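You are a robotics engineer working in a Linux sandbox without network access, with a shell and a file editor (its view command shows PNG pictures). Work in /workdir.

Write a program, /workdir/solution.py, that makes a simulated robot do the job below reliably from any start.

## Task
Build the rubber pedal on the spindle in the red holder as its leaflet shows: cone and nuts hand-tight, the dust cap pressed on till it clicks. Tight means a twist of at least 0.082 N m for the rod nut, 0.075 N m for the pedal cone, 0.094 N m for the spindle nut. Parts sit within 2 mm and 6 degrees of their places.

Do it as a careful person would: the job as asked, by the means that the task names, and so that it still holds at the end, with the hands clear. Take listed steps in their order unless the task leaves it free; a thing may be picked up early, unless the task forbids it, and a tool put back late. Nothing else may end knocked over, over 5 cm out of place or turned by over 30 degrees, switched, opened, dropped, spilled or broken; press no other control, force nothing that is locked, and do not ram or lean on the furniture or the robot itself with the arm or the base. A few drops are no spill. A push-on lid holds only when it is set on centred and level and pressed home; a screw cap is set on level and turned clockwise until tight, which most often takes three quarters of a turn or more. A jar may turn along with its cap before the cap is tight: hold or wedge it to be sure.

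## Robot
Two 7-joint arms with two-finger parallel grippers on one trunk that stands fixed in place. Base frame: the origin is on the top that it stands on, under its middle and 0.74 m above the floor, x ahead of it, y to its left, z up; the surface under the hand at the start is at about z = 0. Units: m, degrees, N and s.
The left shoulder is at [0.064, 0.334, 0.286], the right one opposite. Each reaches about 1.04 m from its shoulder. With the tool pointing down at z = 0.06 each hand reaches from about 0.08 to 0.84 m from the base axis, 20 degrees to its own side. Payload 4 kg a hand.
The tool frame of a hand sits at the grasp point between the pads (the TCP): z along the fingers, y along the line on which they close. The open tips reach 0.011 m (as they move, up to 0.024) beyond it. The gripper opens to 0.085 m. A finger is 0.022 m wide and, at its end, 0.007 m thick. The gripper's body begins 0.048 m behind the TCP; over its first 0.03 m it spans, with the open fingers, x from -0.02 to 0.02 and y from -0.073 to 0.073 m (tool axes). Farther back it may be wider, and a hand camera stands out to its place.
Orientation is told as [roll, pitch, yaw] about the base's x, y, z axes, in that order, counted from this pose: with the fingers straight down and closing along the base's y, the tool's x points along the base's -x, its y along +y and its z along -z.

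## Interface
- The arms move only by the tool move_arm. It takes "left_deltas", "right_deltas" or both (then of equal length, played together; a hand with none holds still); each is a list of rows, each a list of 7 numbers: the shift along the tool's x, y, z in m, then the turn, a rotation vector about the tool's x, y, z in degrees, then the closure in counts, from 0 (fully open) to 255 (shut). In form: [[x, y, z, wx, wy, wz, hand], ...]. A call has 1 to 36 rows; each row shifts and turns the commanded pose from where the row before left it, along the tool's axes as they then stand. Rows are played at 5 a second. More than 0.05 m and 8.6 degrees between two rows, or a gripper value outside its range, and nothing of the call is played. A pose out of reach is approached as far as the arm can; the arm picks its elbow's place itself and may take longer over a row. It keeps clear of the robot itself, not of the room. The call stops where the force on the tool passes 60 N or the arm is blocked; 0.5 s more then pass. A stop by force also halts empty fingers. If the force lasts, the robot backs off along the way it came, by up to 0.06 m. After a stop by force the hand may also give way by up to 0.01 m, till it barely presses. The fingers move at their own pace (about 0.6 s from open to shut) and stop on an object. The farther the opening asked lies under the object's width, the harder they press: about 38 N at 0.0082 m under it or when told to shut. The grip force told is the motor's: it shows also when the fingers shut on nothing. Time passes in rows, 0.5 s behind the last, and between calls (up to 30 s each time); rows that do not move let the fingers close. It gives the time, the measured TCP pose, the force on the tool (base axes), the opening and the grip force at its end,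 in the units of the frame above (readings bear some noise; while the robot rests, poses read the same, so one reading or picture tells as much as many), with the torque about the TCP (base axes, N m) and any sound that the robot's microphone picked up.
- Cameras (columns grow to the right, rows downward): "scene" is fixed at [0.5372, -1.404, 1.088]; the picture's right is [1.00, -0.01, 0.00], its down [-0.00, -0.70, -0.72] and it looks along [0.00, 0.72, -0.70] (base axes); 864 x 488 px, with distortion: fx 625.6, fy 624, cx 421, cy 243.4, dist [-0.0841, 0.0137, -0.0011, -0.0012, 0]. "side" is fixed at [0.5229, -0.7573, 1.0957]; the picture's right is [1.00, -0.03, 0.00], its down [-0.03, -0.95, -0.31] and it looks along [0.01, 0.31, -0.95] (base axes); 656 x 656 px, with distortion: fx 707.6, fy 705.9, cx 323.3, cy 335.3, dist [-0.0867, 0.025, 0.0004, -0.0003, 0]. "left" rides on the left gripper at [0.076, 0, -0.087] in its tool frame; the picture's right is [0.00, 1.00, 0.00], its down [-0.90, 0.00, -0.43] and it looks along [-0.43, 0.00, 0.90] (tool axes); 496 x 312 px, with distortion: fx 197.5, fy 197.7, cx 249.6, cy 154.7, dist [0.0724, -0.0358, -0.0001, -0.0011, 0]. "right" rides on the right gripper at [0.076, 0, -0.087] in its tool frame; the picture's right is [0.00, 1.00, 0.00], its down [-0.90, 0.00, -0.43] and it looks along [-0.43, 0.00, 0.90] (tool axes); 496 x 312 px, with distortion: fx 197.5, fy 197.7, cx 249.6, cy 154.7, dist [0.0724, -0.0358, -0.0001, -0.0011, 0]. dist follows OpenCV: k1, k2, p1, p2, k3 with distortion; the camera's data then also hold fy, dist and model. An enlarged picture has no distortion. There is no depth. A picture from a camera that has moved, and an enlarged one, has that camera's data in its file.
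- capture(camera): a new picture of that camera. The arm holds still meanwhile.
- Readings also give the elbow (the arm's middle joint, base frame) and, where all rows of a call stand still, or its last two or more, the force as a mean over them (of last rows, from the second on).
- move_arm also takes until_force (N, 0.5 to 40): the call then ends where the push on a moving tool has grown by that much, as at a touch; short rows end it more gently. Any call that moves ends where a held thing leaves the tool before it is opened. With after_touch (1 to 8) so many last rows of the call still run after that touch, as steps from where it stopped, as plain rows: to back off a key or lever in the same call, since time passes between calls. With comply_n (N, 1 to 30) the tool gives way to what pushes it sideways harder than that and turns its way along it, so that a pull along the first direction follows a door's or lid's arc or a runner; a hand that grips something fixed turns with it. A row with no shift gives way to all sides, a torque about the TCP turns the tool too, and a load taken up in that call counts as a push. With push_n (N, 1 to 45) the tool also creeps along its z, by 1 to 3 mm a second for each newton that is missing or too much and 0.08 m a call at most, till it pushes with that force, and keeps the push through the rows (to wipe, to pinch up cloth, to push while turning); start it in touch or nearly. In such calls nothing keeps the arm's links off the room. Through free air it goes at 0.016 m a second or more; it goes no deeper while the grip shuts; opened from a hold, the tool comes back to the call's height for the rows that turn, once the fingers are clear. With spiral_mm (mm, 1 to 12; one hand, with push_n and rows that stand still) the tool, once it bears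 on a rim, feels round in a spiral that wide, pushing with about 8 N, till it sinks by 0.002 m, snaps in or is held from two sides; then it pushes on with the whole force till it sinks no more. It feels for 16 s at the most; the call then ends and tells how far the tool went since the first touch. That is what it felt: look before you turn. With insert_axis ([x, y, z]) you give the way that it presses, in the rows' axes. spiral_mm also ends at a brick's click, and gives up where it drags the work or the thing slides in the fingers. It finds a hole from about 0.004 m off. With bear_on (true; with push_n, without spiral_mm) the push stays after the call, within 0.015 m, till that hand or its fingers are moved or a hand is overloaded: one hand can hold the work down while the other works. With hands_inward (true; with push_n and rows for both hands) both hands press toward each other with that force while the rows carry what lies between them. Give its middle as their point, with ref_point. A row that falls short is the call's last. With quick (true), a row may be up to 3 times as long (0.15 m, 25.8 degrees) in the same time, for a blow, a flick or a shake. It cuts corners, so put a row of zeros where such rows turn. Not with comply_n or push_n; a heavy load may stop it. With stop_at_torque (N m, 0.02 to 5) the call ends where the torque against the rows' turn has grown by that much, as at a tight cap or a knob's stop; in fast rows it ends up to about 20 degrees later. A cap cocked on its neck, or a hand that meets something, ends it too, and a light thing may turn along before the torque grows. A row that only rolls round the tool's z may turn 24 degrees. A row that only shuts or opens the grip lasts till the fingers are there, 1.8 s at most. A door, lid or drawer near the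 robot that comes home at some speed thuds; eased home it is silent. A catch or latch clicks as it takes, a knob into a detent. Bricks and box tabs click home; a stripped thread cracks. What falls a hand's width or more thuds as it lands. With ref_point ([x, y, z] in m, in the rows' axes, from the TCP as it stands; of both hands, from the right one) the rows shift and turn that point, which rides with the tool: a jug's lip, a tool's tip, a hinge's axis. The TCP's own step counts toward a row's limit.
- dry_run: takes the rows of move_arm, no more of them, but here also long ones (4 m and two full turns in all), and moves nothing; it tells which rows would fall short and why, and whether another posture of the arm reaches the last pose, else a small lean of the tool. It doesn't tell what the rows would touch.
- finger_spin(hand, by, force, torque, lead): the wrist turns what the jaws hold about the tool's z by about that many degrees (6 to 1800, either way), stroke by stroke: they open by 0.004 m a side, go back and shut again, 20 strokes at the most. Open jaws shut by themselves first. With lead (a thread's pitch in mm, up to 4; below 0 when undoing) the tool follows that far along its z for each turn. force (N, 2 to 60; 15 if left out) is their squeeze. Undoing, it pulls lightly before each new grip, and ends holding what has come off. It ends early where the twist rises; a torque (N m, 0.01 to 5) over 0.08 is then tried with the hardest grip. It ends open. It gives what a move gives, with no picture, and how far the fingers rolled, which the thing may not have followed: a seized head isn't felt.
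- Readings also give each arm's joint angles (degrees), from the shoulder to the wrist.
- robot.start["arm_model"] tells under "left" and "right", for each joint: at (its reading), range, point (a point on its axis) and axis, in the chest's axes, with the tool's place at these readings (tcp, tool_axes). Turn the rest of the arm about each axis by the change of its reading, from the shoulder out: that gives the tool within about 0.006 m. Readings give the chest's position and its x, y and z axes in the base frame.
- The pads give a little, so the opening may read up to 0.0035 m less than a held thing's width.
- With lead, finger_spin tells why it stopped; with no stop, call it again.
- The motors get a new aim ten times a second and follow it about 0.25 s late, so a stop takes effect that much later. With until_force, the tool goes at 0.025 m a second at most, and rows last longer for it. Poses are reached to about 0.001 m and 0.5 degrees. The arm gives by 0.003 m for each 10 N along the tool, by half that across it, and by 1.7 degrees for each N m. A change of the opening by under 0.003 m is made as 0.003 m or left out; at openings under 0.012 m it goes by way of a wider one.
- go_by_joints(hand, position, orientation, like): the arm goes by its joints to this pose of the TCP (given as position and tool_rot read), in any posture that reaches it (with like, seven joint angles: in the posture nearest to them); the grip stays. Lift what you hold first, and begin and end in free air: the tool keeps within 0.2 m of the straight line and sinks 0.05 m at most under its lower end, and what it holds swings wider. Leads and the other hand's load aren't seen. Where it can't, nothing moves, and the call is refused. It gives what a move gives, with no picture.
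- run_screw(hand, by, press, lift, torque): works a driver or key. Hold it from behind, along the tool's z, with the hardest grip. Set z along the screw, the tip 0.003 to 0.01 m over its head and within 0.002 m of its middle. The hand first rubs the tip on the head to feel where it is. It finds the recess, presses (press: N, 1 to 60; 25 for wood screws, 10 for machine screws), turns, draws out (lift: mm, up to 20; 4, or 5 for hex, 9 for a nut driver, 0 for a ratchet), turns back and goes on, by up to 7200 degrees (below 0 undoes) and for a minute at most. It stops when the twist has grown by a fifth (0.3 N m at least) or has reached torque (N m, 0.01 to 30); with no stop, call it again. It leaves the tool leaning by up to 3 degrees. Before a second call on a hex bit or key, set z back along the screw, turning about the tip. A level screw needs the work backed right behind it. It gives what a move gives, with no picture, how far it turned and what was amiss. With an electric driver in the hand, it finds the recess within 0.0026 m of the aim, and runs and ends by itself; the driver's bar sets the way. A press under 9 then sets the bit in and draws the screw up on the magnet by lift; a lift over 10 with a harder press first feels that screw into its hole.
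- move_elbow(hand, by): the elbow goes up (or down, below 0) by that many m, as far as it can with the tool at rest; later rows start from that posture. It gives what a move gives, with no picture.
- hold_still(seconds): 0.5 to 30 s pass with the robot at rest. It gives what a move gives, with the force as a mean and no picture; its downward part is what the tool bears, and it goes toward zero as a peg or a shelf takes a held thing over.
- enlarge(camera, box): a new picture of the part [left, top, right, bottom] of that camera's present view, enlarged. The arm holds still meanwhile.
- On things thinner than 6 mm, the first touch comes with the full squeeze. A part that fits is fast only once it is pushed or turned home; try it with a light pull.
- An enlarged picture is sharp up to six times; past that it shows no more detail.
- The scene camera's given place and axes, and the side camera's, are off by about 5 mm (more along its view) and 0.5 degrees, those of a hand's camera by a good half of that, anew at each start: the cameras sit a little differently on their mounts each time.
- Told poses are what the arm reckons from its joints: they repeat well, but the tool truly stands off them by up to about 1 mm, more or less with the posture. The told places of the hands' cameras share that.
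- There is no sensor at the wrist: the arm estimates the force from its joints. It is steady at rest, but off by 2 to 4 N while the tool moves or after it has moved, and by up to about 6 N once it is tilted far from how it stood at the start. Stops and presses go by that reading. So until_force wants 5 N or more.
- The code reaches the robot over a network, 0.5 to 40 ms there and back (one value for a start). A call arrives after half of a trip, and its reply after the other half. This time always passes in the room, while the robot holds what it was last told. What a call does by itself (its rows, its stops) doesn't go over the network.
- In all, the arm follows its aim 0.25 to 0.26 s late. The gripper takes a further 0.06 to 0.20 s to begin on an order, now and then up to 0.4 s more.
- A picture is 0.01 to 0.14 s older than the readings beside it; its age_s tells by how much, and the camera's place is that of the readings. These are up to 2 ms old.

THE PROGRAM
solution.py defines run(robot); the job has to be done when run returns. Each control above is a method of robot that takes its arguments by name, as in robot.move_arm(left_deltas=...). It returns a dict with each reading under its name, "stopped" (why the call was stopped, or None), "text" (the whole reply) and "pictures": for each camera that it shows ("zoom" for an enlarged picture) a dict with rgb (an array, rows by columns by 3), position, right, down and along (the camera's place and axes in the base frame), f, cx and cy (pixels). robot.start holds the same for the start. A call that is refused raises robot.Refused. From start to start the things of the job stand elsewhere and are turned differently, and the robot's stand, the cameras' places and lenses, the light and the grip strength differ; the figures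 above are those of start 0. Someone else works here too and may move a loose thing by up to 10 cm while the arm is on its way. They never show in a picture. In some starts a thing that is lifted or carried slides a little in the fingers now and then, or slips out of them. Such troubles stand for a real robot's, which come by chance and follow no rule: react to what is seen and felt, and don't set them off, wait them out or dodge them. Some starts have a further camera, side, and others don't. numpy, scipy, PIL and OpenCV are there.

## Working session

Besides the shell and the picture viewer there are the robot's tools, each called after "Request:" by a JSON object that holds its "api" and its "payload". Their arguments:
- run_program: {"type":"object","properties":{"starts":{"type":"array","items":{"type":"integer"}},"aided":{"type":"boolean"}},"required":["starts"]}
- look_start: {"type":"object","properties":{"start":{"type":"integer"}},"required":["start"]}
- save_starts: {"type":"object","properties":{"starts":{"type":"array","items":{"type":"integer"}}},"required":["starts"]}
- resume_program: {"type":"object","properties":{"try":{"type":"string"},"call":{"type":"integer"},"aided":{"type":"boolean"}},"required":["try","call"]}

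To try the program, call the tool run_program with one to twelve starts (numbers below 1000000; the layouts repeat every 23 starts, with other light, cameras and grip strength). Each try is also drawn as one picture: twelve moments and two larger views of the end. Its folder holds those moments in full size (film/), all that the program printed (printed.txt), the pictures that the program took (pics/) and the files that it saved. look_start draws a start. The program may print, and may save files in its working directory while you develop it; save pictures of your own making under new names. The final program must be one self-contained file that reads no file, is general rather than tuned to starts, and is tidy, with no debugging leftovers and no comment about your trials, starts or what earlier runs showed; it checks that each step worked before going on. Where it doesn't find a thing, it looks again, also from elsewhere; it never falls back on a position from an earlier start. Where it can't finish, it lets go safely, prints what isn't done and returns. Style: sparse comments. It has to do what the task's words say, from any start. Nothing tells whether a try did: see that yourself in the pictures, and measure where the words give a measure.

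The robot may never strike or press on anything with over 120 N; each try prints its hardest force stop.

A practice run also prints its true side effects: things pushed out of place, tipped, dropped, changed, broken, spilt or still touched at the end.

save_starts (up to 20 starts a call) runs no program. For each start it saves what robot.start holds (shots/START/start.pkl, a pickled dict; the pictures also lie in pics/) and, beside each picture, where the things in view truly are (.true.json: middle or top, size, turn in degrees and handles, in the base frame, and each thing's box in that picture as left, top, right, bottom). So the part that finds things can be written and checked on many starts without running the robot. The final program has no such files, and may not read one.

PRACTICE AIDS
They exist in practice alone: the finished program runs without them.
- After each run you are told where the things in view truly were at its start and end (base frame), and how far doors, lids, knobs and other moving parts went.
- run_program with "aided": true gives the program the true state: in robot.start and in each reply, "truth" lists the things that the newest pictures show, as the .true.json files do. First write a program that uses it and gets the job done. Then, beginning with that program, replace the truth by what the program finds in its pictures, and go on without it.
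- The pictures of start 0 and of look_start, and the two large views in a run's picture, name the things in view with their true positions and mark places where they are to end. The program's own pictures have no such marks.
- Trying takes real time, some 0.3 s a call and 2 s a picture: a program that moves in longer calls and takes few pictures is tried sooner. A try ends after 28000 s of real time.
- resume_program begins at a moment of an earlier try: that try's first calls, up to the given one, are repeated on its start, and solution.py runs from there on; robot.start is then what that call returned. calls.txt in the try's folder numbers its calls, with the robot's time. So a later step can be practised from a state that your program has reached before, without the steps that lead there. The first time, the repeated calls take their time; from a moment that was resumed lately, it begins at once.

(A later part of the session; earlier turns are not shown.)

```bash
cd /workdir && cat src/e_bench.py; cat tmp/t66.py; cat dv.sh exp/dev.py exp/full.py exp/rdrop.py
```

```text
def search(view, outline, starts, shifts, blur):
    """The best of the poses under any of the shifts, and how well it lies on the picture's edges."""
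    found = []
    for start in starts:
        model = placed(outline(start.inverse()(view.camera.p)), start)
        scores = view.agreement(model + np.pad(shifts, ((0, 0), (0, 3)))[:, None], blur)
        found.append((start.moved(shifts[scores.argmax()]), float(scores.max())))
    return max(found, key=lambda f: f[1])


def spot(view, outline, start, half, spread, turns=(0,)):
    """Finds a thing that stands within half of where it is expected; returns its pose and the share of it on edges."""
    pixel = np.linalg.norm(view.camera.p - start.p) / view.f
    step = max(2 * pixel, half / 16)
    starts = [Pose(start.p, start.R @ about_z(angle)) for angle in turns]
    pose, _ = search(view, outline, starts, lattice(steps(half, step), steps(half, step), [0]), 0.7 * step / pixel)
    return fit_pose([view], outline, pose, spread, reaches=(4, 3, 2.5, 2))


class Bench:
    """Knows what stands where, and takes the hand round it."""

    def __init__(self, robot):
        self.robot, self.hand = robot, Hand(robot, 'right')
        self.camera = Camera(self.hand)
        self.parts = [Part(kind) for kind, count in KIT.items() for _ in range(count)]
        self.scenery = {}
        self.holder = self.held = self.grip = None

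    def obstacles(self, without=()):
        rows = [row for group in [*self.scenery.values(), *(part.support() for part in self.parts)] for row in group]
        return rows + [row for part in self.parts if part is not self.held and part not in without for row in part.solids()]

    def hidden(self, points, eye, without=()):
        """Which of the points lie behind something as seen from the eye."""
        sight = (eye - points) / np.linalg.norm(eye - points, axis=1, keepdims=True)
        rays = points[:, None] + sight[:, None] * np.arange(2, min(260, np.linalg.norm(eye - points[0])), 2.5)[:, None]
        rows = np.array(self.obstacles(without))
        rows = rows[distances(rays.mean(0), rows).min(1) < np.linalg.norm(np.ptp(points, axis=0)) + 3]
        return (distances(rays.reshape(-1, 3), rows) < 0).any(0).reshape(len(points), -1).any(1)

    def visible(self, outline, pose, without):
        """The outline of a thing near pose, less what other things hide of it."""
        def trimmed(eye):
            model = outline(eye)
            shown = ~self.hidden(pose(model[:, :3]), pose(eye), without)
            return model[shown] if shown.sum() > 11 else model
        return trimmed

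    def space(self):
        load = self.grip(self.held.kind.hull) if self.held else np.zeros((0, 3))
        return Space(self.hand, self.obstacles(), self.hand.gap, load)

    def travel(self, goal):
        way = self.space().way(self.hand.pose, goal)
        if not way:
            raise Trouble('there is no free way for the hand')
        self.hand.move(*way, step=22 if self.held else 40)
        self.hand.raise_elbow()

    def rise(self, level=160.):
        """Draws the hand straight up until it is clear of the pedal."""
        tool = self.space().raised(self.hand.pose, level)
        self.hand.shift((tool.p[2] - self.hand.pose.p[2]) * UP, 8)

    def set_gap(self, gap):
        """Opens or shuts the empty hand, higher up if the fingers would meet something on their way."""
        hand, rows = self.hand, self.obstacles()
        if min(Space(hand, rows, between).clearance(hand.pose) for between in np.linspace(hand.gap, gap, 5)) < 8:
            self.rise(175.)
        hand.grip(gap)

    def untwist(self):
        """Working close in can flip the shoulder over, which leaves its joints near their limits."""
        if abs(self.hand.joints[0]) > 100:
            self.travel(Pose(self.hand.shoulder + [315, 0, 110], attitude([0, 0, 0])))
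            self.hand.unflip()

    def overlook(self, point, distance, heading=None, aside=(0, 0, 0), without=()):
        """Brings the camera as nearly over the point as the reach and the room allow; tells whether it could."""
        space, ahead = self.space(), bearing(point - self.hand.shoulder)
        heading = ahead if heading is None else ahead + wrap(heading - ahead)
        options = sorted(itertools.product((0, 40, 80, 130, 200), (0, 45, -45), (0, 40, 80, 130), (0, 15, 30, 45), steps(150, 30)),
                         key=lambda o: o[0] + abs(o[1]) / 9 + o[2] + o[3] + abs(ahead + o[4] - heading) / 3)
        for back, way, higher, tilt, side in options:
            eye = point + aside + (distance + higher) * UP - back * toward(ahead + way)
            tool = self.camera.tool_for(eye, [ahead + side, tilt, 0])
            if self.hand.reaches(tool, 6) and self.sees(tool, point) and min(space.clearance(tool), space.lowest(tool) - 50) > 19:
                if not self.hidden(point[None] + 5 * UP, eye, without)[0]:
                    self.travel(tool)
                    return True
        return False

    def sees(self, tool, points, border=0.12):
        u, v = (self.camera.pixel(tool, points) / self.camera.lens['rgb'].shape[1::-1]).T
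        return np.all((np.abs(u - 0.5) < 0.47 - border) & (border < v) & (v < 0.64 - border))

    def park_left_hand(self):
        left = Hand(self.robot, 'left')
        out = toward(bearing(left.pose.p - left.shoulder))
        left.play(left.rows(left.shoulder * [1, 1, 0] + 200 * out + 500 * UP, left.angles, 40))

    def find_holder(self):
        """Looks over the bench for a red thing with the holder's four bolts."""
        for ahead, out in ((-10, 500), (20, 450), (-40, 450), (0, 620)):
            eye = self.hand.shoulder * [1, 1, 0] + out * toward(ahead) + 480 * UP
            self.hand.move(self.camera.tool_for(eye, [ahead, 15 + (out > 600) * 25, 0]))
            self.hand.raise_elbow()
            below = Pose(eye * [1, 1, 0] + 90 * toward(ahead))
            image, mask, places = self.camera.look(self.hand.pose([0, 0, 300]), 1000).top_down(below, (400, 400), 2.)
            r, g, b = image.transpose(2, 0, 1)
            red = cv2.morphologyEx(np.uint8(mask & (r > 1.5 * g) & (g < 1.35 * b) & (r > 40)), cv2.MORPH_CLOSE, np.ones((5, 5)))
            count, labels = cv2.connectedComponents(red)
            middles = [places[labels == k].mean(0) for k in range(1, count) if 900 < (labels == k).sum() < 3500]
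            found = [self.camera.look(m, 90).matches(BOLT_HEADS, Pose(m), (25, 25), 0.8, steps(90, 2))[0] for m in middles]
            pose, score = max(found, key=lambda f: f[1], default=(None, 0))
            if score > 0.6:
                outward = pose.R[:, 1] @ (pose.p - self.hand.shoulder) > 0
                self.holder = Pose(pose.p, pose.R @ about_z(0 if outward else 180))
                self.scenery['holder'] = solids(self.holder, *HOLDER_SHAPES)
                return
        raise Trouble('the red holder was not found')

    def calibrate(self):
        """Finds how the camera sits on the hand, and where the holder is, from views all round the holder."""
        sightings, mounts, ahead = [], [], bearing(self.holder.p - self.hand.shoulder)
        for side, tilt, out, z in ((-110, 0, 30, 265), (-100, 30, 0, 300), (-50, 0, 60, 265), (-10, 30, -40, 300),
                                   (0, 0, 0, 290), (50, 0, 50, 265), (70, 25, 0, 320), (100, 0, 30, 290)):
            tool = self.camera.tool_for(self.holder.p + out * toward(ahead + side) + z * UP, [ahead + side, tilt, 0])
            if not self.hand.reaches(tool) or self.space().clearance(tool) < 12:
                continue
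            self.travel(tool)
            view = self.camera.look(self.holder(BOLTS), 14)
            mounts.append(self.hand.pose.inverse() @ view.told)
            pose, _ = view.matches(BOLT_HEADS, self.holder, (14, 14), 0.5, steps(3, 1.5))[0]
            pose, share = fit_pose([view], lambda eye: BOLT_HEADS, pose, [2, 2, 4, 2, 2, 2], BOLTS.mean(0))
            if share < 0.6:
                continue
            sightings += [(view, bolt, view.project(pose(bolt))) for bolt in BOLTS]
            foot = Pose(pose.p, self.holder.R)
            view = self.camera.look(foot(SPINDLE_TOP * UP), 11)
            pose, share = spot(view, SPINDLE, foot, 4, [1, 1, 1, 0, 0, 0])
            if share > 0.5:
                sightings.append((view, SPINDLE_TOP * UP, view.project(pose(SPINDLE_TOP * UP))))
        if len(sightings) < 16:
            raise Trouble('the holder was not seen well enough')

        def unknowns(x):
            return Pose(x[:3], turn(x[3:6])), Pose(self.holder.p + x[6:9], about_z(self.holder.yaw + x[9]))

        def misses(x):
            correction, holder = unknowns(x)
            out = []
            for view, point, pixel in sightings:
                view.camera = view.told @ correction
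                out.append((view.project(holder(point)) - pixel) / view.f * np.linalg.norm(holder(point) - view.camera.p))
            return np.r_[np.ravel(out) / 0.25, x / [3, 3, 3, 0.4, 0.4, 0.4, 10, 10, 0.3, 3]]

        self.camera.told = Pose(np.mean([m.p for m in mounts], 0), Rotation.from_matrix([m.R for m in mounts]).mean().as_matrix())
        self.camera.correction, self.holder = unknowns(least_squares(misses, np.zeros(10), loss='soft_l1').x)
        self.scenery['holder'] = solids(self.holder, *HOLDER_SHAPES)
# replays the recorded examinations
from tmp.st import *
import sys
from multiprocessing import Pool
KINDS=G['KINDS']; TRUE=G['TRUE']; C={}
def setup(run,e):
    if run not in C: C.clear(); C[run]=job_at(run+'/state_0.pkl'),load(run)
    j,D=C[run]; j.parts=[]
    for n,p,h,lost in e['parts']:
        q=Part(KINDS[n]); q.pose=Pose(*p); q.home=h and Pose(*h); q.lost=lost; j.parts.append(q)
    V=[View(D[i],Pose(D[i]['cp'],D[i]['cR'])) for i in e['views']]
    return j,V,j.parts[e['i']]
def one(a):
    run,e=a; j,V,part=setup(run,e); it=iter(V); L=[]; G['log']=lambda *a,**k:L.append((a,k))
    n=[len(V)]
    def ov(*a,**k): n[0]-=1; return n[0]>=0
    j.overlook=ov; j.camera.look=lambda *a,**k:next(it); t0=time.time(); part.stray=True
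    out=j.examine(part,e['point']); t=e['truth']; s=f"{run[-2:]}#{e['views'][0]} {part.kind.name[-7:]} "
    if not L: return s+'none',None
    a,k=L[-1]; pose=k['show'][2]; kind=next(x for x in G['looks'](part.kind) if x.outline is k['show'][1]); mid=pose(kind.hull).mean(0)
    s+=f"{a[2][:3]} {a[5]:.2f} z{mid[2]-j.holder.p[2]:.0f} l{pose.lean:.0f} y{pose.yaw:.0f} "+(','.join(f'{v:.2f}'[1:] for v in a[6].values()) if len(a[6])>1 else '')
    if t: s+=f" |t{t['tilt']} d{np.linalg.norm(mid-1000*np.array(t['centre'])):.1f}"
    return s,[draw(v,placed(kind.outline(pose.inverse()(v.camera.p)),pose)) for v in V]
def cases(pat):
    out=[]
    for r in sorted(glob.glob('/workdir/runs/'+pat)):
        run=r.split('/')[-1]; seen=[]
        for e in extra(run)['exams']:
            key=e['point']
            if len(e['views'])>1 and (len(sys.argv)>2 or not any(np.linalg.norm(key-k)<(9 if run[-2:] in("36",) else 3) for k in seen)): seen.append(key); out.append((run,e))
    return out
if __name__=='__main__':
    A=cases(sys.argv[1])
    if len(sys.argv)>2: A=[a for a in A if f"{a[0][-2:]}#{a[1]['views'][0]}" in sys.argv[2].split(',')]
    with Pool(2) as P: R=P.map(one,A,4)
    print('; '.join(r[0] for r in R))
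    if len(sys.argv)>2: sheet([im[30:282,90:406] for r in R if r[1] for im in r[1]],6,scale=0.8,labels=[r[0] for r in R if r[1] for im in r[1]])
#!/bin/bash
cat src/*.py exp/dev.py exp/$1.py > /workdir/solution.py; python3 -m py_compile solution.py


import pickle, time, sys, os
np.set_printoptions(suppress=True,precision=2,linewidth=200)
PANOS=True; VIEWS=[]; SHOWN=[]; LABEL=['']; CALLS=[0]; ROBOT=[None]
def _recorded(f):
    def g(self,*a,**k):
        v=f(self,*a,**k); v.label=LABEL[0]; v.gap=self.hand.gap; v.q=self.hand.joints
        VIEWS.append(dict(jpg=cv2.imencode('.jpg',v.rgb,[1,97,cv2.IMWRITE_JPEG_SAMPLING_FACTOR,cv2.IMWRITE_JPEG_SAMPLING_FACTOR_444])[1],f=v.f,cx=v.centre[0],cy=v.centre[1],position=v.told.p/1000,right=v.told.R[:,0],down=v.told.R[:,1],along=v.told.R[:,2],label=v.label,gap=v.gap,q=v.q,p=self.hand.pose.p,R=self.hand.pose.R,cp=self.correction.p,cR=self.correction.R))
        v.n=len(VIEWS)-1; VIEWS[-1]['truth']=getattr(self.hand.robot,'seen',None) if 'seen' in self.hand.robot.__dict__ else None; VIEWS[-1]['call']=CALLS[0]
        return v
    return g
Camera.look=_recorded(Camera.look); Camera.panorama=_recorded(Camera.panorama)
LOG=open('log.txt','w')
def log(*a,show=None,loud=False,scene=None,step=None):
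    if step: world(step); save(step,step.done); LABEL[0]=f'{a[1]} {a[2]}'
    t=' '.join(f'{x:.2f}' if isinstance(x,(float,np.floating)) else str(x) for x in a)
    if show:
        v,o,p=show; VIEWS[v.n]['label']+=' '+str(a[0]); VIEWS[v.n]['pose']=(p.p,p.R); t+=f' #{v.n}'
        VIEWS[v.n]['model']=v.project(placed(o(p.inverse()(v.camera.p)),p)[:,:3])
    LOG.write(f'[{CALLS[0]}] {t}\n'); LOG.flush()
    if loud and 'induced' not in t: print(t)
    if scene: world(scene,f'{scene.done}_{CALLS[0]}')
def dump(**k):
    pickle.dump(VIEWS,open('views.pkl','wb')); pickle.dump(k,open('extra.pkl','wb'))
class Counted:
    def __init__(s,r): s.r=r; s.start=r.start; s.Refused=r.Refused; s.truth={}; s.last=None; ROBOT[0]=s
    def __getattr__(s,n):
        f=getattr(s.r,n)
        def g(**k):
            CALLS[0]+=1; o=f(**k); s.last=o if 'time_s' in o else s.last
            if o.get('heard'): log('HEARD',o['heard'])
            if o.get('stopped') and n!='finger_spin' and 'push on the tool' not in o['stopped']: log('STOPPED',n,o['stopped'])
            if 'truth' in o and n=='enlarge':
                for t in o['truth']: s.truth.setdefault(t['name'],[]).append((CALLS[0],t['centre'],t['yaw'],t['tilt']))
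                if VIEWS is not None: s.seen=o['truth']
            return o
        return g
KINDS={k.name:k for k in list(globals().values()) if isinstance(k,Kind)}; KINDS.update({f'fallen{i}':k for i,k in enumerate(UPSET)})
def pk(p): return None if p is None else (p.p,p.R)
def save(job,name):
    pickle.dump(dict(calls=CALLS[0],corr=pk(job.camera.correction),holder=pk(job.holder),scenery=job.scenery,told=pk(job.camera.told),parts=[(f'fallen{UPSET.index(p.kind)}' if p.kind in UPSET else p.kind.name,pk(p.pose),p.fitted,dict(way=pk(p.way),home=pk(p.home),stray=p.stray,lost=p.lost)) for p in job.parts],green=job.green,
      held=job.parts.index(job.held) if job.held else None,grip=pk(job.grip),width=getattr(job,'width',0),aim=job.hand.aim,angles=job.hand.angles,count=job.hand.count,
      start={k:v for k,v in job.robot.start.items()}),open(f'state_{name}.pkl','wb'))
    log('SAVED',name,'call',CALLS[0])
def restore(cls,robot,path):
    s=pickle.load(open('/workdir/runs/'+path,'rb')); now=robot.start; robot.start=s['start']; job=cls(robot); CALLS[0]=s['calls']
    job.hand.read(now if 'right_position' in now else robot.hold_still(seconds=0.5)); job.hand.aim,job.hand.angles,job.hand.count=s['aim'],s['angles'],s['count']
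    job.camera.correction=Pose(*s['corr']); job.holder=Pose(*s['holder']); job.scenery=s['scenery']; job.width=s['width']
    job.green=s['green']
    job.parts=[]
    if 'told' in s: job.camera.told=Pose(*s['told'])
    for n,p,f,sup in s['parts']:
        q=Part(KINDS[n]); q.lay(q.kind,Pose(*p)); q.fitted=f; q.seat=q.pose if f else None; job.parts.append(q)
        if isinstance(sup,dict): q.way,q.home=(sup[k] and Pose(*sup[k]) for k in ('way','home')); q.stray,q.lost=sup['stray'],sup['lost']
    if not isinstance(sup,dict):
        s0=pickle.load(open('/workdir/runs/'+path.split('/')[0]+'/state_0.pkl','rb'))
        for q,(n,p,f,sup) in zip(job.parts,s0['parts']): q.home=Pose(*p) if KINDS[n] in SUPPORTS else None
    vp='/workdir/runs/'+path.split('/')[0]+'/views.pkl'
    if PANOS and os.path.exists(vp):
        for d in pickle.load(open(vp,'rb')):
            if d['label']=='pano' and d['f']==620: job.first_views.append(View({**d,'rgb':cv2.imdecode(d['jpg'],1)},job.camera.correction))
    job.done=sum(q.fitted for q in job.parts)
    if s['held'] is not None: job.held=job.parts[s['held']]; job.grip=Pose(*s['grip'])
    return job
TRUE={'dust seal':SEAL,'pedal ball race':RACE,'inner plate':INNER_PLATE,'pedal barrel':BARREL,'tread block':BLOCK,'pedal reflector':REFLECTOR,'outer plate':OUTER_PLATE,'race cup':CUP,'brass washer':WASHER,'rod nut':ROD_NUT,'pedal cone':CONE,'spindle nut':SPINDLE_NUT}
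def from_truth(job):
    for t in job.robot.start['truth']:
        k=TRUE.get(t['name'])
        if k: job.parts.append(Part(k,Pose([1000*t['centre'][0],1000*t['centre'][1],k.rest],about_z(t['yaw']))))
def snap(job,name,cam='scene',half=110,z=80):
    c=job.robot.start['pictures'][cam]; d=np.c_[c['right'],c['down'],c['along']].T@(job.holder.p+[0,0,z]-1000*np.array(c['position']))
    u=d[:2]/d[2]*c['f']+[c['cx'],c['cy']]; h=half/d[2]*c['f']
    o=job.robot.enlarge(camera=cam,box=[float(x) for x in (u[0]-h,u[1]-h,u[0]+h,u[1]+h)])
    cv2.imwrite(f'snap_{name}.png',o['pictures']['zoom']['rgb'][...,::-1])
    for t in o.get('truth',[]):
        q=job.holder.inverse()(1000*np.array(t['centre']))
        if np.linalg.norm(q[:2])<50 and (q[2]>100 or "all" in name): log('  true',t['name'],q.round(1),t['foot_top_z'],'yaw',wrap(t['yaw']-job.holder.yaw),'tilt',t['tilt'])
def brief(o): return ' | '.join(l for l in o['text'].splitlines() if not l.startswith(('left_','chest','right_joint','right_elbow','right_pos','right_tool','right_ft','truth')))
TRUE['pedal dust cap']=CAP
def true_offset(job,pose):
    k=job.held.kind; mid=pose([0,0,k.height/2 if k is not INNER_PLATE else 39.3])
    c=[t for t in job.robot.__dict__.get('seen',[]) if TRUE.get(t['name']) is k]
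    if not c: return None
    t=min(c,key=lambda t:np.linalg.norm(1000*np.array(t['centre'])-mid))
    return f"{job.hand.pose.R.T@(1000*np.array(t['centre'])-mid)} tilt {t['tilt']} dyaw {wrap(t['yaw']-pose.yaw,k.period or 1):.1f}"
WORLD={}
def world(job,name=None):
    if 'truth' not in job.robot.start: return
    c=job.robot.start['pictures']['scene']; d=np.c_[c['right'],c['down'],c['along']].T@(vec(640,-380,0)-1000*np.array(c['position']))
    u=d[:2]/d[2]*c['f']+[c['cx'],c['cy']]; h=430/d[2]*c['f']
    o=job.robot.r.enlarge(camera='scene',box=[float(x) for x in np.clip((u[0]-h,u[1]-h*.7,u[0]+h,u[1]+h*.6),0,list(c['rgb'].shape[1::-1])*2)]); CALLS[0]+=1
    if name: cv2.imwrite(f'snap_{name}.png',o['pictures']['zoom']['rgb'][...,::-1])
    if not WORLD:
        for t in job.robot.start['truth']: WORLD.setdefault(t['name'],[]).append(1000*np.array(t['centre']))
    for t in o.get('truth',[]):
        p=1000*np.array(t['centre']); old=WORLD.setdefault(t['name'],[])
        if min([np.linalg.norm(p-q) for q in old],default=9)>2:
            old.append(p); log('  WORLD',t['name'],p.round(1),'holder',job.holder.inverse()(p).round(1),'yaw',t['yaw'],'tilt',t['tilt'])
RESUME=None; UNTIL=17
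def run(robot):
    import traceback
    robot=Counted(robot); job=restore(Builder,robot,RESUME) if RESUME else Builder(robot)
    try:
        try:
            if not RESUME: LABEL[0]='pano'; job.prepare(); log('cal',job.camera.correction.p,job.holder.p,job.holder.yaw)
            every=job.steps; job.steps=lambda:every()[:UNTIL]
            job.build(); print('ALL DONE')
        except (Trouble,robot.Refused) as e: log('GAVE UP',job.done,e,loud=True)
        job.withdraw(); world(job); save(job,'end')
    except Exception as e: log('CRASH',traceback.format_exc()); print('CRASH',repr(e)[:100])
    finally: dump(truth=robot.truth,holder=pk(job.holder))
RESUME=None; UNTIL=17; DROPS=None; RATE=0.45
def run(robot):
    import traceback,random
    rng=random.Random(int(1e5*robot.start['right_position'][0])+SEED)
    robot=Counted(robot); job=restore(Builder,robot,RESUME) if RESUME else Builder(robot)
    first=rng.choice([0,0,8,11])
    drops=set(DROPS) if DROPS is not None else {i for i in range(first,17) if rng.random()<(RATE if first==0 else 0.75)}|{13,16}
    log('DROPS',sorted(drops))
    bring=job.bring; hand=job.hand; play=hand.play; move=hand.move; st=dict(skip=None,armed=False)
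    def bringing(place):
        if job.done in drops: drops.remove(job.done); st['skip']=int(rng.random()<0.25)
        try: return bring(place)
        finally: st['skip']=None
    def moving(*a,**k):
        if st['skip'] is not None:
            st['armed']=st['skip']==0; st['skip']-=1
        return move(*a,**k)
    def playing(rows,**o):
        if not st['armed']: return play(rows,**o)
        st['armed']=False; i=rng.randrange(1,len(rows)); c=closure(job.width+14)
        rows=(rows+hand.rest(3))[:i+3]; rows=rows[:i]+[r[:6]+[c] for r in rows[i:]]
        play(rows); hand.sync(); log('DROP',job.held.kind.name,job.holder.inverse()((hand.pose@job.grip).p),'travel',-st['skip'])
        hand.wait(); play(hand.rest(1)); raise Trouble('induced drop')
    job.bring=bringing; hand.move=moving; hand.play=playing
    try:
        try:
            if not RESUME: LABEL[0]='pano'; job.prepare(); log('cal',job.camera.correction.p,job.holder.p,job.holder.yaw)
            every=job.steps; job.steps=lambda:every()[:UNTIL]
            job.build(); print('ALL DONE')
        except (Trouble,robot.Refused) as e: log('GAVE UP',job.done,e,loud=True)
        job.withdraw(); world(job); save(job,'end')
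    except Exception as e: log('CRASH',traceback.format_exc()); print('CRASH',repr(e)[:100])
    finally: dump(truth=robot.truth,holder=pk(job.holder))
SEED=1
```

```bash
cd /workdir && cat src/a_motion.py src/c_space.py; python3 -c "import pyflakes" ; python3 -c "import pycodestyle"; python3 --version
```

```text
"""Builds the rubber pedal on the spindle in the red holder, in the order of its leaflet.

Lengths are in mm and angles in degrees. The right hand does the work and finds everything with its own camera.
A hand's attitude is (heading, tilt, roll): the heading points to the camera's side, the tilt leans the fingers that way.
"""
import contextlib
import itertools

import cv2
import numpy as np
from scipy.optimize import least_squares
from scipy.spatial.transform import Rotation

UP = np.array([0., 0., 1.])
FLIP = np.diag([1., -1., -1.])
UPPER_ARM, FOREARM, WRIST_TO_TCP = 420.8, 314.3, 309.5


class Trouble(Exception):
    """A step went wrong in a way that another try may mend."""


def vec(*values):
    return np.array(values, float)


def lattice(*axes):
    return np.array(list(itertools.product(*axes)), float)


def steps(half, step):
    return np.arange(-int(half / step), int(half / step) + 1) * step


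def wrap(angle, period=360.):
    return (angle + period / 2) % period - period / 2


def turn(rotvec):
    return Rotation.from_rotvec(rotvec, degrees=True).as_matrix()


def about_z(angle):
    return turn([0, 0, angle])


def toward(angle):
    return about_z(angle)[:, 0]


def bearing(v):
    return np.degrees(np.arctan2(v[1], v[0]))


def angle_of(R):
    return np.degrees(Rotation.from_matrix(R).magnitude())


def attitude(angles):
    return Rotation.from_euler('ZYX', np.asarray(angles, float) * [1, -1, 1], degrees=True).as_matrix() @ FLIP


def angles_of(R):
    return Rotation.from_matrix(R @ FLIP).as_euler('ZYX', degrees=True) * [1, -1, 1]


def tip_reach(gap):
    """How far the fingertips stand beyond the TCP at this opening."""
    return np.sqrt(57.5 ** 2 - (gap / 2 - 5.65) ** 2) - 33


def closure(gap):
    return int(round(np.interp(gap, [0, 11.2, 25.3, 52, 85.3], [252, 220, 180, 100, 0])))


class Pose:
    def __init__(self, p, R=np.eye(3)):
        self.p, self.R = np.array(p, float), R

    def __call__(self, points):
        return np.asarray(points, float) @ self.R.T + self.p

    def __matmul__(self, other):
        return Pose(self(other.p), self.R @ other.R)

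    def inverse(self):
        return Pose(-self.R.T @ self.p, self.R.T)

    def moved(self, shift):
        return Pose(self.p + shift, self.R)

    def turned(self, rotvec, centre):
        return Pose(centre + turn(rotvec) @ (self.p - centre), turn(rotvec) @ self.R)

    @property
    def yaw(self):
        return bearing(self.R[:, 0])

    @property
    def lean(self):
        return np.degrees(np.arccos(np.clip(self.R[2, 2], -1, 1)))


class Hand:
    def __init__(self, robot, side):
        self.robot, self.side, self.count, self.heard = robot, side, 0, ''
        self.shoulder = 1000 * (vec(*robot.start['chest position']) + robot.start['arm_model'][side]['point'][1])
        self.read(robot.start)
        self.sync()

    def read(self, reply):
        def get(name):
            return np.array(reply[f'{self.side}_{name}'], float)
        R = Rotation.from_euler('xyz', get('tool_rot'), degrees=True).as_matrix() @ np.diag([-1., 1., -1.])
        self.pose = Pose(1000 * get('position'), R)
        self.joints, self.force, self.elbow = get('joint angles'), get('ft_force'), 1000 * get('elbow')
        self.gap, self.squeeze = 1000 * float(get('finger_gap')), float(get('grasp_force'))
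        self.heard += str(reply.get('heard') or '')
        return reply

    def sync(self):
        """Takes the measured pose for the commanded one."""
        self.aim, self.angles = self.pose.p.copy(), angles_of(self.pose.R)
        q = self.joints
        near = bearing(self.aim - self.shoulder) + q[6] + q[4] * np.cos(np.radians(q[5]))
        self.angles[0] = near + wrap(self.angles[0] - near)

    def unwound(self, pose):
        angles = angles_of(pose.R)
        ahead = bearing(pose.p - self.shoulder)
        angles[0] = ahead + wrap(angles[0] - ahead)
        return angles

    def posture(self, pose):
        """Wrist distance, wrist bend, wrist roll and elbow place with the elbow up."""
        z = pose.R[:, 2]
        wrist = pose.p - WRIST_TO_TCP * z
        span = np.linalg.norm(wrist - self.shoulder)
        out = (wrist - self.shoulder) / span
        side = np.cross(UP, out)
        along = min((span ** 2 + UPPER_ARM ** 2 - FOREARM ** 2) / (2 * span), UPPER_ARM)
        elbow = self.shoulder + along * out + np.sqrt(UPPER_ARM ** 2 - along ** 2) * np.cross(out, side) / np.linalg.norm(side)
        forearm = (wrist - elbow) / np.linalg.norm(wrist - elbow)
        hinge = np.cross(forearm, z)
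        bend = np.degrees(np.arctan2(np.linalg.norm(hinge), forearm @ z))
        roll = np.degrees(np.arctan2(np.cross(hinge, pose.R[:, 1]) @ z, -hinge @ pose.R[:, 1]))
        return span, bend, roll, elbow

    def reaches(self, pose, spare=0.):
        span, bend, roll, _ = self.posture(pose)
        backward = pose.R[2, 0] < 0 and pose.R[:, 2] @ toward(bearing(pose.p - self.shoulder)) > 0.45
        return 265 + spare < span < 729 - spare and 12 + spare / 2 < bend < 112 and abs(roll) < 168 - spare / 2 and not backward

    def rows(self, p, angles, step):
        shift, swing = p - self.aim, angles - self.angles
        n = int(max(1, np.ceil(np.linalg.norm(shift) / step), np.ceil(np.linalg.norm(swing) / 7.5)))
        rows, R = [], attitude(self.angles)
        for i in range(1, n + 1):
            after = attitude(self.angles + swing * i / n)
            spin = Rotation.from_matrix(R.T @ after).as_rotvec(degrees=True)
            rows.append([*(R.T @ shift / n / 1000).tolist(), *spin.tolist(), self.count])
            R = after
        self.aim, self.angles = np.array(p, float), np.array(angles, float)
        return rows

    def rest(self, n):
        return [[0, 0, 0, 0, 0, 0, self.count]] * n

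    def play(self, rows, **options):
        """Plays the rows; returns why they were stopped, if they were."""
        for i in range(0, len(rows), 36):
            reply = self.read(self.robot.move_arm(**{f'{self.side}_deltas': rows[i:i + 36]}, **options))
            if reply['stopped']:
                self.sync()
                return reply['stopped']
        return None

    def off_aim(self):
        return np.linalg.norm(self.pose.p - self.aim) > 2.5 or angle_of(self.pose.R.T @ attitude(self.angles)) > 0.9

    def move(self, *poses, step=35.):
        """Goes through the poses in free air."""
        for _ in range(3):
            stopped = self.play([row for pose in poses for row in self.rows(pose.p, self.unwound(pose), step) + self.rest(1)])
            if stopped:
                raise Trouble(f'a move was stopped: {stopped}')
            if not self.off_aim():
                return
            self.sync()
            self.raise_elbow(5)
            poses = poses[-1:]
        raise Trouble('a pose is out of reach')

    def settle(self, goal, point=(0, 0, 0), slack=np.diag([0.45, 0.45, 1.2]), tries=5):
        """Brings a point of the tool to its goal. The arm ignores tiny steps, so each one goes by way of a small hop."""
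        for attempt in range(tries):
            miss, swing = goal(point) - self.pose(point), wrap(angles_of(goal.R) - angles_of(self.pose.R))
            if np.linalg.norm(np.linalg.solve(slack, miss)) < 1 and np.abs(swing).max() < 0.8:
                return
            gain = 1 / (1 + attempt / 3)
            p, angles = self.aim + gain * (goal.p - self.pose.p), self.angles + gain * swing
            if self.play(self.rows(p + 3 * UP, angles, 20) + self.rest(1) + self.rows(p, angles, 1.5) + self.rest(1)):
                raise Trouble('the hand met something')

    def shift(self, by, step=10., **options):
        return self.play(self.rows(self.aim + by, self.angles, step) + self.rest(not options), **options)

    def wait(self):
        self.read(self.robot.hold_still(seconds=0.5))

    def raise_elbow(self, sag=25.):
        if self.posture(self.pose)[3][2] - self.elbow[2] > sag:
            self.read(self.robot.move_elbow(hand=self.side, by=0.3))

    def unflip(self):
        """Takes the arm by its joints, from its present pose to the same one with the shoulder facing ahead."""
        orientation = Rotation.from_matrix(self.pose.R @ np.diag([-1., 1., -1.])).as_euler('xyz', degrees=True)
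        self.read(self.robot.go_by_joints(hand=self.side, position=(self.pose.p / 1000).tolist(),
                                          orientation=orientation.tolist(), like=[0, 0, 0, 90, 0, 90, 0]))
        self.sync()

    def grip(self, gap):
        self.count = closure(gap) if gap > 0 else 255
        self.play(self.rest(1))


# Room for the hand. The hand is a cloud of points, the things round it are rounded boxes.
# Thin pins could pass between the points, so their ends are also held against the hand's shell.

def box_points(xs, ys, zs, spacing):
    axes = [np.linspace(a, b, int(np.ceil(abs(b - a) / spacing)) + 1) for a, b in (xs, ys, zs)]
    grid = np.stack(np.meshgrid(*axes, indexing='ij'), -1)
    shell = np.ones(grid.shape[:3], bool)
    shell[1:-1, 1:-1, 1:-1] = False
    return grid[shell]


BODY = np.vstack([box_points((-20, 20), (-24, 24), (-60, -60), 6),
                  box_points((68, 102), (-13, 13), (-115, -82), 12),
                  box_points((42, 82), (-50, 50), (-170, -126), 20),
                  box_points((-58, -34), (-18, 18), (-125, -84), 13),
                  *(circle(r, z, n=16)[:, :3] for r, z in ((36, -76), (39, -95), (40, -120), (46, -150), (46, -190),
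                                                          (46, -240), (55, -290)))])


SHELL = [(0, 0, 0, 0, 38, -135, -76), (0, 0, 0, 0, 46, -290, -135), (85, 0, 17, 13, 0, -115, -82),
         (62, 0, 20, 50, 0, -170, -126), (-46, 0, 12, 18, 0, -125, -84), (0, 0, 12, 63, 0, -92, -60)]


def finger_points(gap):
    tip, points = tip_reach(gap), []
    for back in (0, 3, 7, 12, 17, 22, 27, 32, 37, 43, 50, 57):
        wide = np.interp(back, [20, 22, 37, 43], [11, 13.5, 13.5, 19.5])
        outer = np.interp(back, [15, 17, 37, 46], [7.5, 14, 14, 31])
        points.append(box_points((-wide, wide), (gap / 2, gap / 2 + outer), (tip - back, tip - back), 5.6 + back / 10))
    for z in (-92, -76, -59, -42):
        outer = np.interp(z, [-76, tip - 48], [np.interp(gap, [0, 85], [63, 74]), gap / 2 + 31])
        points.append(box_points((-12, 12), (outer - 24, outer), (z, z), 24))
    points = np.vstack(points)
    return np.vstack([points, points * [1, -1, 1]])


def solids(pose, *shapes):
    """Rows for Space. A shape is (x, y, half length, half width, rounding, low, high) in the frame of pose."""
    return [[*pose([x, y, (low + high) / 2]), *pose.R.ravel(), a, b, (high - low) / 2, r] for x, y, a, b, r, low, high in shapes]


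def distances(points, rows):
    """From each solid to each point, below zero inside."""
    local = np.abs((points - rows[:, None, :3]) @ rows[:, 3:12].reshape(-1, 3, 3)) - rows[:, None, 12:15]
    side = np.hypot(*np.maximum(local[..., :2], 0).transpose(2, 0, 1)) + np.minimum(local[..., :2].max(2), 0) - rows[:, 15:]
    end = local[..., 2]
    return np.hypot(np.maximum(side, 0), np.maximum(end, 0)) + np.minimum(np.maximum(side, end), 0)


class Space:
    """Tells where the hand, at some opening and perhaps with a load, is clear of the solids and the bench."""

    def __init__(self, hand, rows, gap, load=np.zeros((0, 3))):
        self.hand, self.rows, self.cloud = hand, np.reshape(rows, (-1, 16)), np.vstack([finger_points(gap), BODY, load])
        self.extent = np.linalg.norm(self.rows[:, 12:15], axis=1) + self.rows[:, 15]
        pins = self.rows[self.rows[:, [12, 13, 15]].max(1) <= 4]
        self.pin_ends, self.shell = pins[:, :3] + (pins[:, 14:15] - 4) * UP, np.array(solids(Pose([0, 0, 0]), *SHELL))

    def clearance(self, tool, enough=25.):
        points = tool(self.cloud)
        outside = np.maximum(points.min(0) - self.rows[:, :3], self.rows[:, :3] - points.max(0))
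        near = self.rows[np.linalg.norm(np.maximum(outside, 0), axis=1) < self.extent + enough]
        forearm = np.linspace(tool([0, 0, -WRIST_TO_TCP]), self.hand.posture(tool)[3], 4)
        return min(distances(points, near).min(initial=enough), distances(forearm, self.rows).min() - 55, tool(BODY)[:, 2].min(),
                   distances(tool.inverse()(self.pin_ends), self.shell).min() - 4)

    def lowest(self, tool):
        return tool(self.cloud)[:, 2].min()

    def between(self, a, b):
        first, last = self.hand.unwound(a), self.hand.unwound(b)
        n = int(np.ceil((np.linalg.norm(b.p - a.p) + 2 * np.linalg.norm(last - first)) / 12)) + 1
        return [Pose(a.p + (b.p - a.p) * s, attitude(first + (last - first) * s)) for s in np.linspace(0, 1, n + 1)[1:]]

    def passable(self, path, want):
        """Whether the way is in reach and keeps its distance, which near its ends may be as small as it is there."""
        ends = [(end, min(self.clearance(end), self.lowest(end)) - 1) for end in (path[0], path[-1])]
        poses = [pose for a, b in zip(path, path[1:]) for pose in self.between(a, b)]
        spare = min(0, *(728 - self.hand.posture(end)[0] for end, _ in ends))
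        within = [self.hand.reaches(pose, spare) for pose in [path[0], *poses]]
        if not within[-1] or within != sorted(within):
            return False
        for pose in poses[3::4] + poses:
            need = min(want, *(room + 0.15 * np.linalg.norm((pose.p - end.p)[:2]) for end, room in ends))
            if min(self.clearance(pose), self.lowest(pose)) < need:
                return False
        return True

    def raised(self, pose, level, angles=None):
        """The pose with its lowest point lifted to level, drawn in toward the shoulder as far as the reach asks."""
        pose = Pose(pose.p, pose.R if angles is None else attitude(angles))
        pose = pose.moved(UP * max(0., level - self.lowest(pose)))
        inward = -toward(bearing(pose([0, 0, -WRIST_TO_TCP]) - self.hand.shoulder))
        for _ in range(80):
            if self.hand.posture(pose)[0] < 725:
                break
            pose = pose.moved(4 * inward)
        return pose

    def way(self, start, goal, floor=105.):
        """The poses of a free way, which crosses the bench no lower than floor; none if there is no such way."""
        apart = goal.p - start.p
        for want, erect, back in ((18, False, 0), (18, True, 0), (9, False, 0), (9, True, 0), (9, True, 45)):
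            if min(self.lowest(start), self.lowest(goal)) > floor or np.linalg.norm(apart[:2]) < 25:
                if self.passable([start, goal], want):
                    return [goal]
            for sideways, level in itertools.product((0, -90, 90, -180, 180), (floor, 165, 215, 290)):
                first, last = (self.hand.unwound(end) * [1, not erect, 1] for end in (start, goal))
                out, into = (end.moved(-back * end.R[:, 2] if back else 25 * UP * erect) for end in (start, goal))
                a, b = self.raised(out if back else start, level, first), self.raised(into if back else goal, level, last)
                middle = Pose((a.p + b.p) / 2 + sideways * toward(bearing(apart) + 90), attitude((first + last) / 2))
                path = [a, self.raised(middle, level), b]
                path = [start, out, *path, into, goal] if erect else [start, *path, goal]
                if self.passable(path, want):
                    return path[1:]
        return []
Python 3.13.15Traceback (most recent call last):
  File "<string>", line 1, in <module>
    import pyflakes
ModuleNotFoundError: No module named 'pyflakes'
Traceback (most recent call last):
  File "<string>", line 1, in <module>
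    import pycodestyle
ModuleNotFoundError: No module named 'pycodestyle'
```

```bash
cd /workdir && cat src/b_vision.py; (OMP_NUM_THREADS=1 timeout 500 ./py tmp/t33.py "runs/030_*/state_0.pkl" | tail -30)
```

```text
# Cameras and edge models. A model is an array of rows: a point on an edge, then the edge's direction.

def circle(radius, z, centre=(0, 0), n=40):
    a = 2 * np.pi * (np.arange(n) + 0.5) / n
    c, s = np.cos(a), np.sin(a)
    return np.c_[centre[0] + radius * c, centre[1] + radius * s, np.full(n, float(z)), -s, c, np.zeros(n)]


def line(a, b, n=8, margin=0.12):
    a, b = vec(*a), vec(*b)
    return np.c_[a + (b - a) * np.linspace(margin, 1 - margin, n)[:, None], np.tile((b - a) / np.linalg.norm(b - a), (n, 1))]


def polygon(corners, z, spacing=1.5):
    sides = zip(corners, np.roll(corners, -1, 0))
    return np.vstack([line([*a, z], [*b, z], int(np.clip(np.linalg.norm(np.subtract(a, b)) / spacing, 2, 16)))
                      for a, b in sides])


def mirrored(half, z, spacing=1.5):
    return polygon(half + [(x, -y) for x, y in half[::-1]], z, spacing)


def hexagon(flats, z, centre=(0, 0)):
    return polygon([centre + flats / 3 ** 0.5 * toward(a)[:2] for a in range(30, 390, 60)], z, 1.1)


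def oblong(x, y, z, spacing=1.5):
    return polygon([(-x, -y), (x, -y), (x, y), (-x, y)], z, spacing)


def flanks(eye, radius, low, high, centre=(0, 0), n=10):
    """The two outlines of an upright cylinder as seen from eye."""
    away = eye[:2] - centre
    spread = np.degrees(np.arccos(min(1., radius / (np.linalg.norm(away) + 1e-9))))
    if spread < 65:
        return np.zeros((0, 6))
    feet = [centre + radius * toward(bearing(away) + s * spread)[:2] for s in (-1, 1)]
    return np.vstack([line([*f, low], [*f, high], n) for f in feet])


def placed(model, pose):
    return np.c_[pose(model[:, :3]), model[:, 3:] @ pose.R.T]


def sample(image, uv):
    flat = np.asarray(uv, np.float32).reshape(-1, uv.shape[-2], 2)
    out = cv2.remap(image, flat[..., 0], flat[..., 1], cv2.INTER_LINEAR, borderMode=cv2.BORDER_REPLICATE)
    return out.reshape(uv.shape[:-1] + image.shape[2:])


def tone(rgb):
    """The logarithms of the brightness, and of red and of blue over green."""
    r, g, b = np.moveaxis(np.log(rgb + 4.), -1, 0)
    return np.stack([(r + g + b) / 3, r - g, b - g], -1)


def edge_field(image, floor):
    """Edge directions as doubled angles, with a length near 1 wherever the contrast is well over floor."""
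    gx, gy = (cv2.Sobel(image, cv2.CV_32F, *d, scale=1 / 8) for d in ((1, 0), (0, 1)))
    xx, yy, xy = (cv2.transform(product, np.ones((1, 3))) for product in (gx * gx, gy * gy, gx * gy))
    return np.dstack([xx - yy, 2 * xy]) / (xx + yy + floor ** 2)[..., None]


def summits(scores, apart, least):
    """The rows and columns of the peaks, the highest first."""
    peaks = (scores == cv2.dilate(scores, np.ones((apart, apart)))) & (scores >= least)
    return sorted(zip(*np.nonzero(peaks)), key=lambda i: -scores[i])


class View:
    """An undistorted picture with its camera's pose (x right, y down, z along)."""

    def __init__(self, picture, correction):
        self.rgb, self.f, self.centre = picture['rgb'], picture['f'], vec(picture['cx'], picture['cy'])
        self.image = cv2.GaussianBlur(self.rgb.astype(np.float32), (0, 0), 0.8)
        self.size = vec(*self.rgb.shape[1::-1])
        u, _, vt = np.linalg.svd(np.c_[picture['right'], picture['down'], picture['along']])
        self.told = Pose(1000 * vec(*picture['position']), u @ vt)
        self.camera, self.fields = self.told @ correction, {}

    def project(self, points):
        d = (points - self.camera.p) @ self.camera.R
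        return d[..., :2] / np.maximum(d[..., 2:], 1.) * self.f + self.centre

    def on_level(self, uv, z):
        x = (np.asarray(uv, float) - self.centre) / self.f
        ray = np.concatenate([x, np.ones_like(x[..., :1])], -1) @ self.camera.R.T
        return self.camera.p + ray * (z - self.camera.p[2]) / np.minimum(ray[..., 2:], -1e-3)

    def inside(self, uv, border=3):
        return np.all((uv > border) & (uv < self.size - 1 - border), -1)

    def tones(self, points):
        return tone(sample(self.image, self.project(points)))

    def trace(self, model):
        uv = self.project(model[..., :3])
        along = self.project(model[..., :3] + 0.1 * model[..., 3:]) - uv
        return uv, along / (np.linalg.norm(along, axis=-1, keepdims=True) + 1e-9)

    def edges(self, model, reach):
        """The picture's edge next to each model point, the normals, and weights by contrast."""
        uv, along = self.trace(model)
        normal = along[:, ::-1] * [1, -1]
        k = np.arange(-reach - 1.5, reach + 1.6, 0.5)
        across = uv[:, None] + normal[:, None] * k[:, None]
        profile = sum(sample(self.image, across + s * along[:, None]) for s in (-1.5, 0, 1.5)) / 3
        slope, k = np.linalg.norm(profile[:, 4:] - profile[:, :-4], axis=2) / 2, k[2:-2]
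        peak = (slope[:, 1:-1] >= slope[:, 2:]) & (slope[:, 1:-1] > slope[:, :-2])
        merit = peak * np.sqrt(slope[:, 1:-1]) * np.exp(-0.75 * (k[1:-1] / reach) ** 2)
        i, j = np.arange(len(uv)), merit.argmax(1) + 1
        a, b, c = slope[i, j - 1], slope[i, j], slope[i, j + 1]
        offset = k[j] + 0.5 * np.clip(0.5 * (a - c) / np.minimum(a - 2 * b + c, -1e-6), -1, 1)
        weight = peak.any(1) * np.clip((b - 2) / 5, 0, 1) * self.inside(uv)
        return uv + normal * offset[:, None], normal, weight

    def agreement(self, models, blur=1.):
        """How well each of a stack of models lies on edges of the picture, 1 at best."""
        if blur not in self.fields:
            self.fields[blur] = edge_field(cv2.GaussianBlur(self.image, (0, 0), blur), 3. / (1 + blur / 2))
        uv, along = self.trace(models)
        doubled = np.stack([along[..., 1] ** 2 - along[..., 0] ** 2, -2 * along[..., 0] * along[..., 1]], -1)
        return ((sample(self.fields[blur], uv) * doubled).sum(-1) * self.inside(uv)).mean(-1)

    def top_down(self, frame, half, pixel):
        """The picture redrawn on the frame's level: the image, its mask and the place of each pixel."""
        x, y = np.meshgrid(*(steps(h, pixel) for h in half))
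        places = frame(np.dstack([x, y, 0 * x]))
        uv = self.project(places)
        shrink = pixel * self.f / np.linalg.norm(self.camera.p - frame.p)
        image = cv2.GaussianBlur(self.image, (0, 0), shrink / 2) if shrink > 1.3 else self.image
        return sample(image, uv), self.inside(uv, 1), places

    def matches(self, model, frame, half, pixel, yaws, count=1):
        """The poses near the frame at which the top of the model lies best on edges, each with its score."""
        top = model[model[:, 2] == model[0, 2]]
        n = int(np.ceil(np.linalg.norm(top[:, :2], axis=1).max() / pixel))
        image, mask, places = self.top_down(frame @ Pose(top[0, 2] * UP), np.add(half, n * pixel), pixel)
        field = np.float32(edge_field(cv2.GaussianBlur(image, (0, 0), 0.6), 2.5) * mask[..., None])
        scores = []
        for yaw in yaws:
            m = placed(top, Pose([0, 0, 0], about_z(yaw)))
            stencil = np.zeros((2 * n + 1, 2 * n + 1, 2), np.float32)
            cell = np.round(m[:, :2] / pixel).astype(int) + n
            np.add.at(stencil, (cell[:, 1], cell[:, 0]), np.c_[m[:, 4] ** 2 - m[:, 3] ** 2, -2 * m[:, 3] * m[:, 4]])
            scores.append(cv2.matchTemplate(field, stencil, cv2.TM_CCORR) / len(m))
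        best, turns = np.max(scores, 0), np.argmax(scores, 0)
        return [(Pose(places[i + n, j + n] - top[0, 2] * frame.R[:, 2], frame.R @ about_z(yaws[turns[i, j]])), float(best[i, j]))
                for i, j in summits(best, n, min(0.15, best.max()))[:count]]


def fit_edges(views, models_at, spread, reaches=(6, 4, 2.5, 2)):
    """Finds the x, zero to start with and of the given spread, that lays models_at(x) on the views' edges.

    Returns x and the share of model points that lie on an edge.
    """
    spread = np.asarray(spread, float)
    x = np.zeros(len(spread))

    def misses(at, found):
        return np.concatenate([((v.project(m[:, :3]) - f[0]) * f[1]).sum(1) for v, m, f in zip(views, models_at(at), found)])

    for reach in reaches:
        found = [v.edges(m, reach) for v, m in zip(views, models_at(x))]
        contrast = np.concatenate([f[2] for f in found])
        r = misses(x, found)
        J = np.stack([(misses(x + 1e-3 * d, found) - r) / 1e-3 for d in np.eye(len(x))], 1)
        dx = np.zeros(len(x))
        for i in range(8):
            scale = max(reach * 0.7 ** i, 0.35 * reach)
            w = 0.3 * contrast / (1 + ((r + J @ dx) / scale) ** 2) ** 2
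            dx = -np.linalg.solve(J.T @ (J * w[:, None]) + np.diag(spread ** -2.), J.T @ (w * r) + x / spread ** 2)
        x = x + dx
    return x, float(np.mean((contrast > 0.25) & (np.abs(misses(x, found)) < 1.2)))


def fit_pose(views, outline, start, spread, pivot=(0, 0, 0), reaches=(6, 4, 2.5, 2), axes=np.eye(3)):
    """Refines a pose. outline(eye) gives the model; spread limits the shifts along and turns about the axes."""
    models = [outline(start.inverse()(v.camera.p)) for v in views]
    centre = start(pivot)

    def pose_at(x):
        return start.turned(axes @ x[3:], centre).moved(axes @ x[:3])

    x, share = fit_edges(views, lambda at: [placed(m, pose_at(at)) for m in models], np.maximum(spread, 1e-3), reaches)
    return pose_at(x), share


class Camera:
    """The camera on a hand."""

    def __init__(self, hand):
        self.hand, self.lens = hand, hand.robot.start['pictures'][hand.side]
        self.correction = Pose([0, 0, 0])
        self.told = hand.pose.inverse() @ View(self.lens, self.correction).told

    @property
    def mount(self):
        return self.told @ self.correction

    def pixel(self, tool, points):
        d = (tool @ self.mount).inverse()(points)
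        x = d[..., :2] / np.maximum(d[..., 2:], 1.)
        r2 = np.minimum((x * x).sum(-1, keepdims=True), 2.)
        k = self.lens['dist']
        return x * (1 + k[0] * r2 + k[1] * r2 ** 2) * self.lens['f'] + [self.lens['cx'], self.lens['cy']]

    def look(self, points, margin=0., zoom=6.):
        """An enlarged picture that holds the points with a margin round them."""
        points = np.atleast_2d(points)
        size = vec(*self.lens['rgb'].shape[1::-1])
        uv = self.pixel(self.hand.pose, points)
        extra = margin * self.lens['f'] / np.linalg.norm(self.hand.pose(self.mount.p) - points.mean(0))
        half = size / 2 * np.clip(((np.ptp(uv, axis=0) + 2 * extra) / size).max(), 1 / zoom, 1)
        middle = np.clip((uv.min(0) + uv.max(0)) / 2, half, size - half)
        return View(self.enlarged(middle, half), self.correction)

    def enlarged(self, middle, half):
        return self.hand.robot.enlarge(camera=self.hand.side, box=np.r_[middle - half, middle + half].tolist())['pictures']['zoom']

    def panorama(self, f=620.):
        """All that the camera sees ahead of the fingers, pieced together from six enlarged pictures."""
        size, centre = vec(*self.lens['rgb'].shape[1::-1]), f * vec(1.04, 0.73)
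        canvas = np.zeros((int(0.8 * f), int(2.08 * f), 3), np.uint8)
        for middle in itertools.product((0.21, 0.79, 0.5), (0.41, 0.16)):
            tile = self.enlarged(size * middle, size * 0.16)
            scale = f / tile['f']
            shift = centre - scale * vec(tile['cx'], tile['cy'])
            cv2.warpAffine(tile['rgb'], np.c_[scale * np.eye(2), shift], canvas.shape[1::-1], canvas, borderMode=cv2.BORDER_TRANSPARENT)
        return View({**tile, 'rgb': canvas, 'f': f, 'cx': centre[0], 'cy': centre[1]}, self.correction)

    def tool_for(self, eye, angles):
        R = attitude(angles)
        return Pose(eye - R @ self.mount.p, R)
030_start10/state_0.pkl
030_start12/state_0.pkl
030_start13/state_0.pkl
030_start14/state_0.pkl
030_start15/state_0.pkl
030_start16/state_0.pkl
030_start17/state_0.pkl
030_start18/state_0.pkl
030_start19/state_0.pkl
030_start2/state_0.pkl
    outer plate@[ 919. -447.] c84 [-59.  45.   4.] w26 above 0 seat [-45.  45.   4.] 0s
    race cup@[1011. -368.] c71 [25. 60.  0.] w25 above 0 seat [-65.  60.   0.] 1s
030_start5/state_0.pkl
030_start6/state_0.pkl
```

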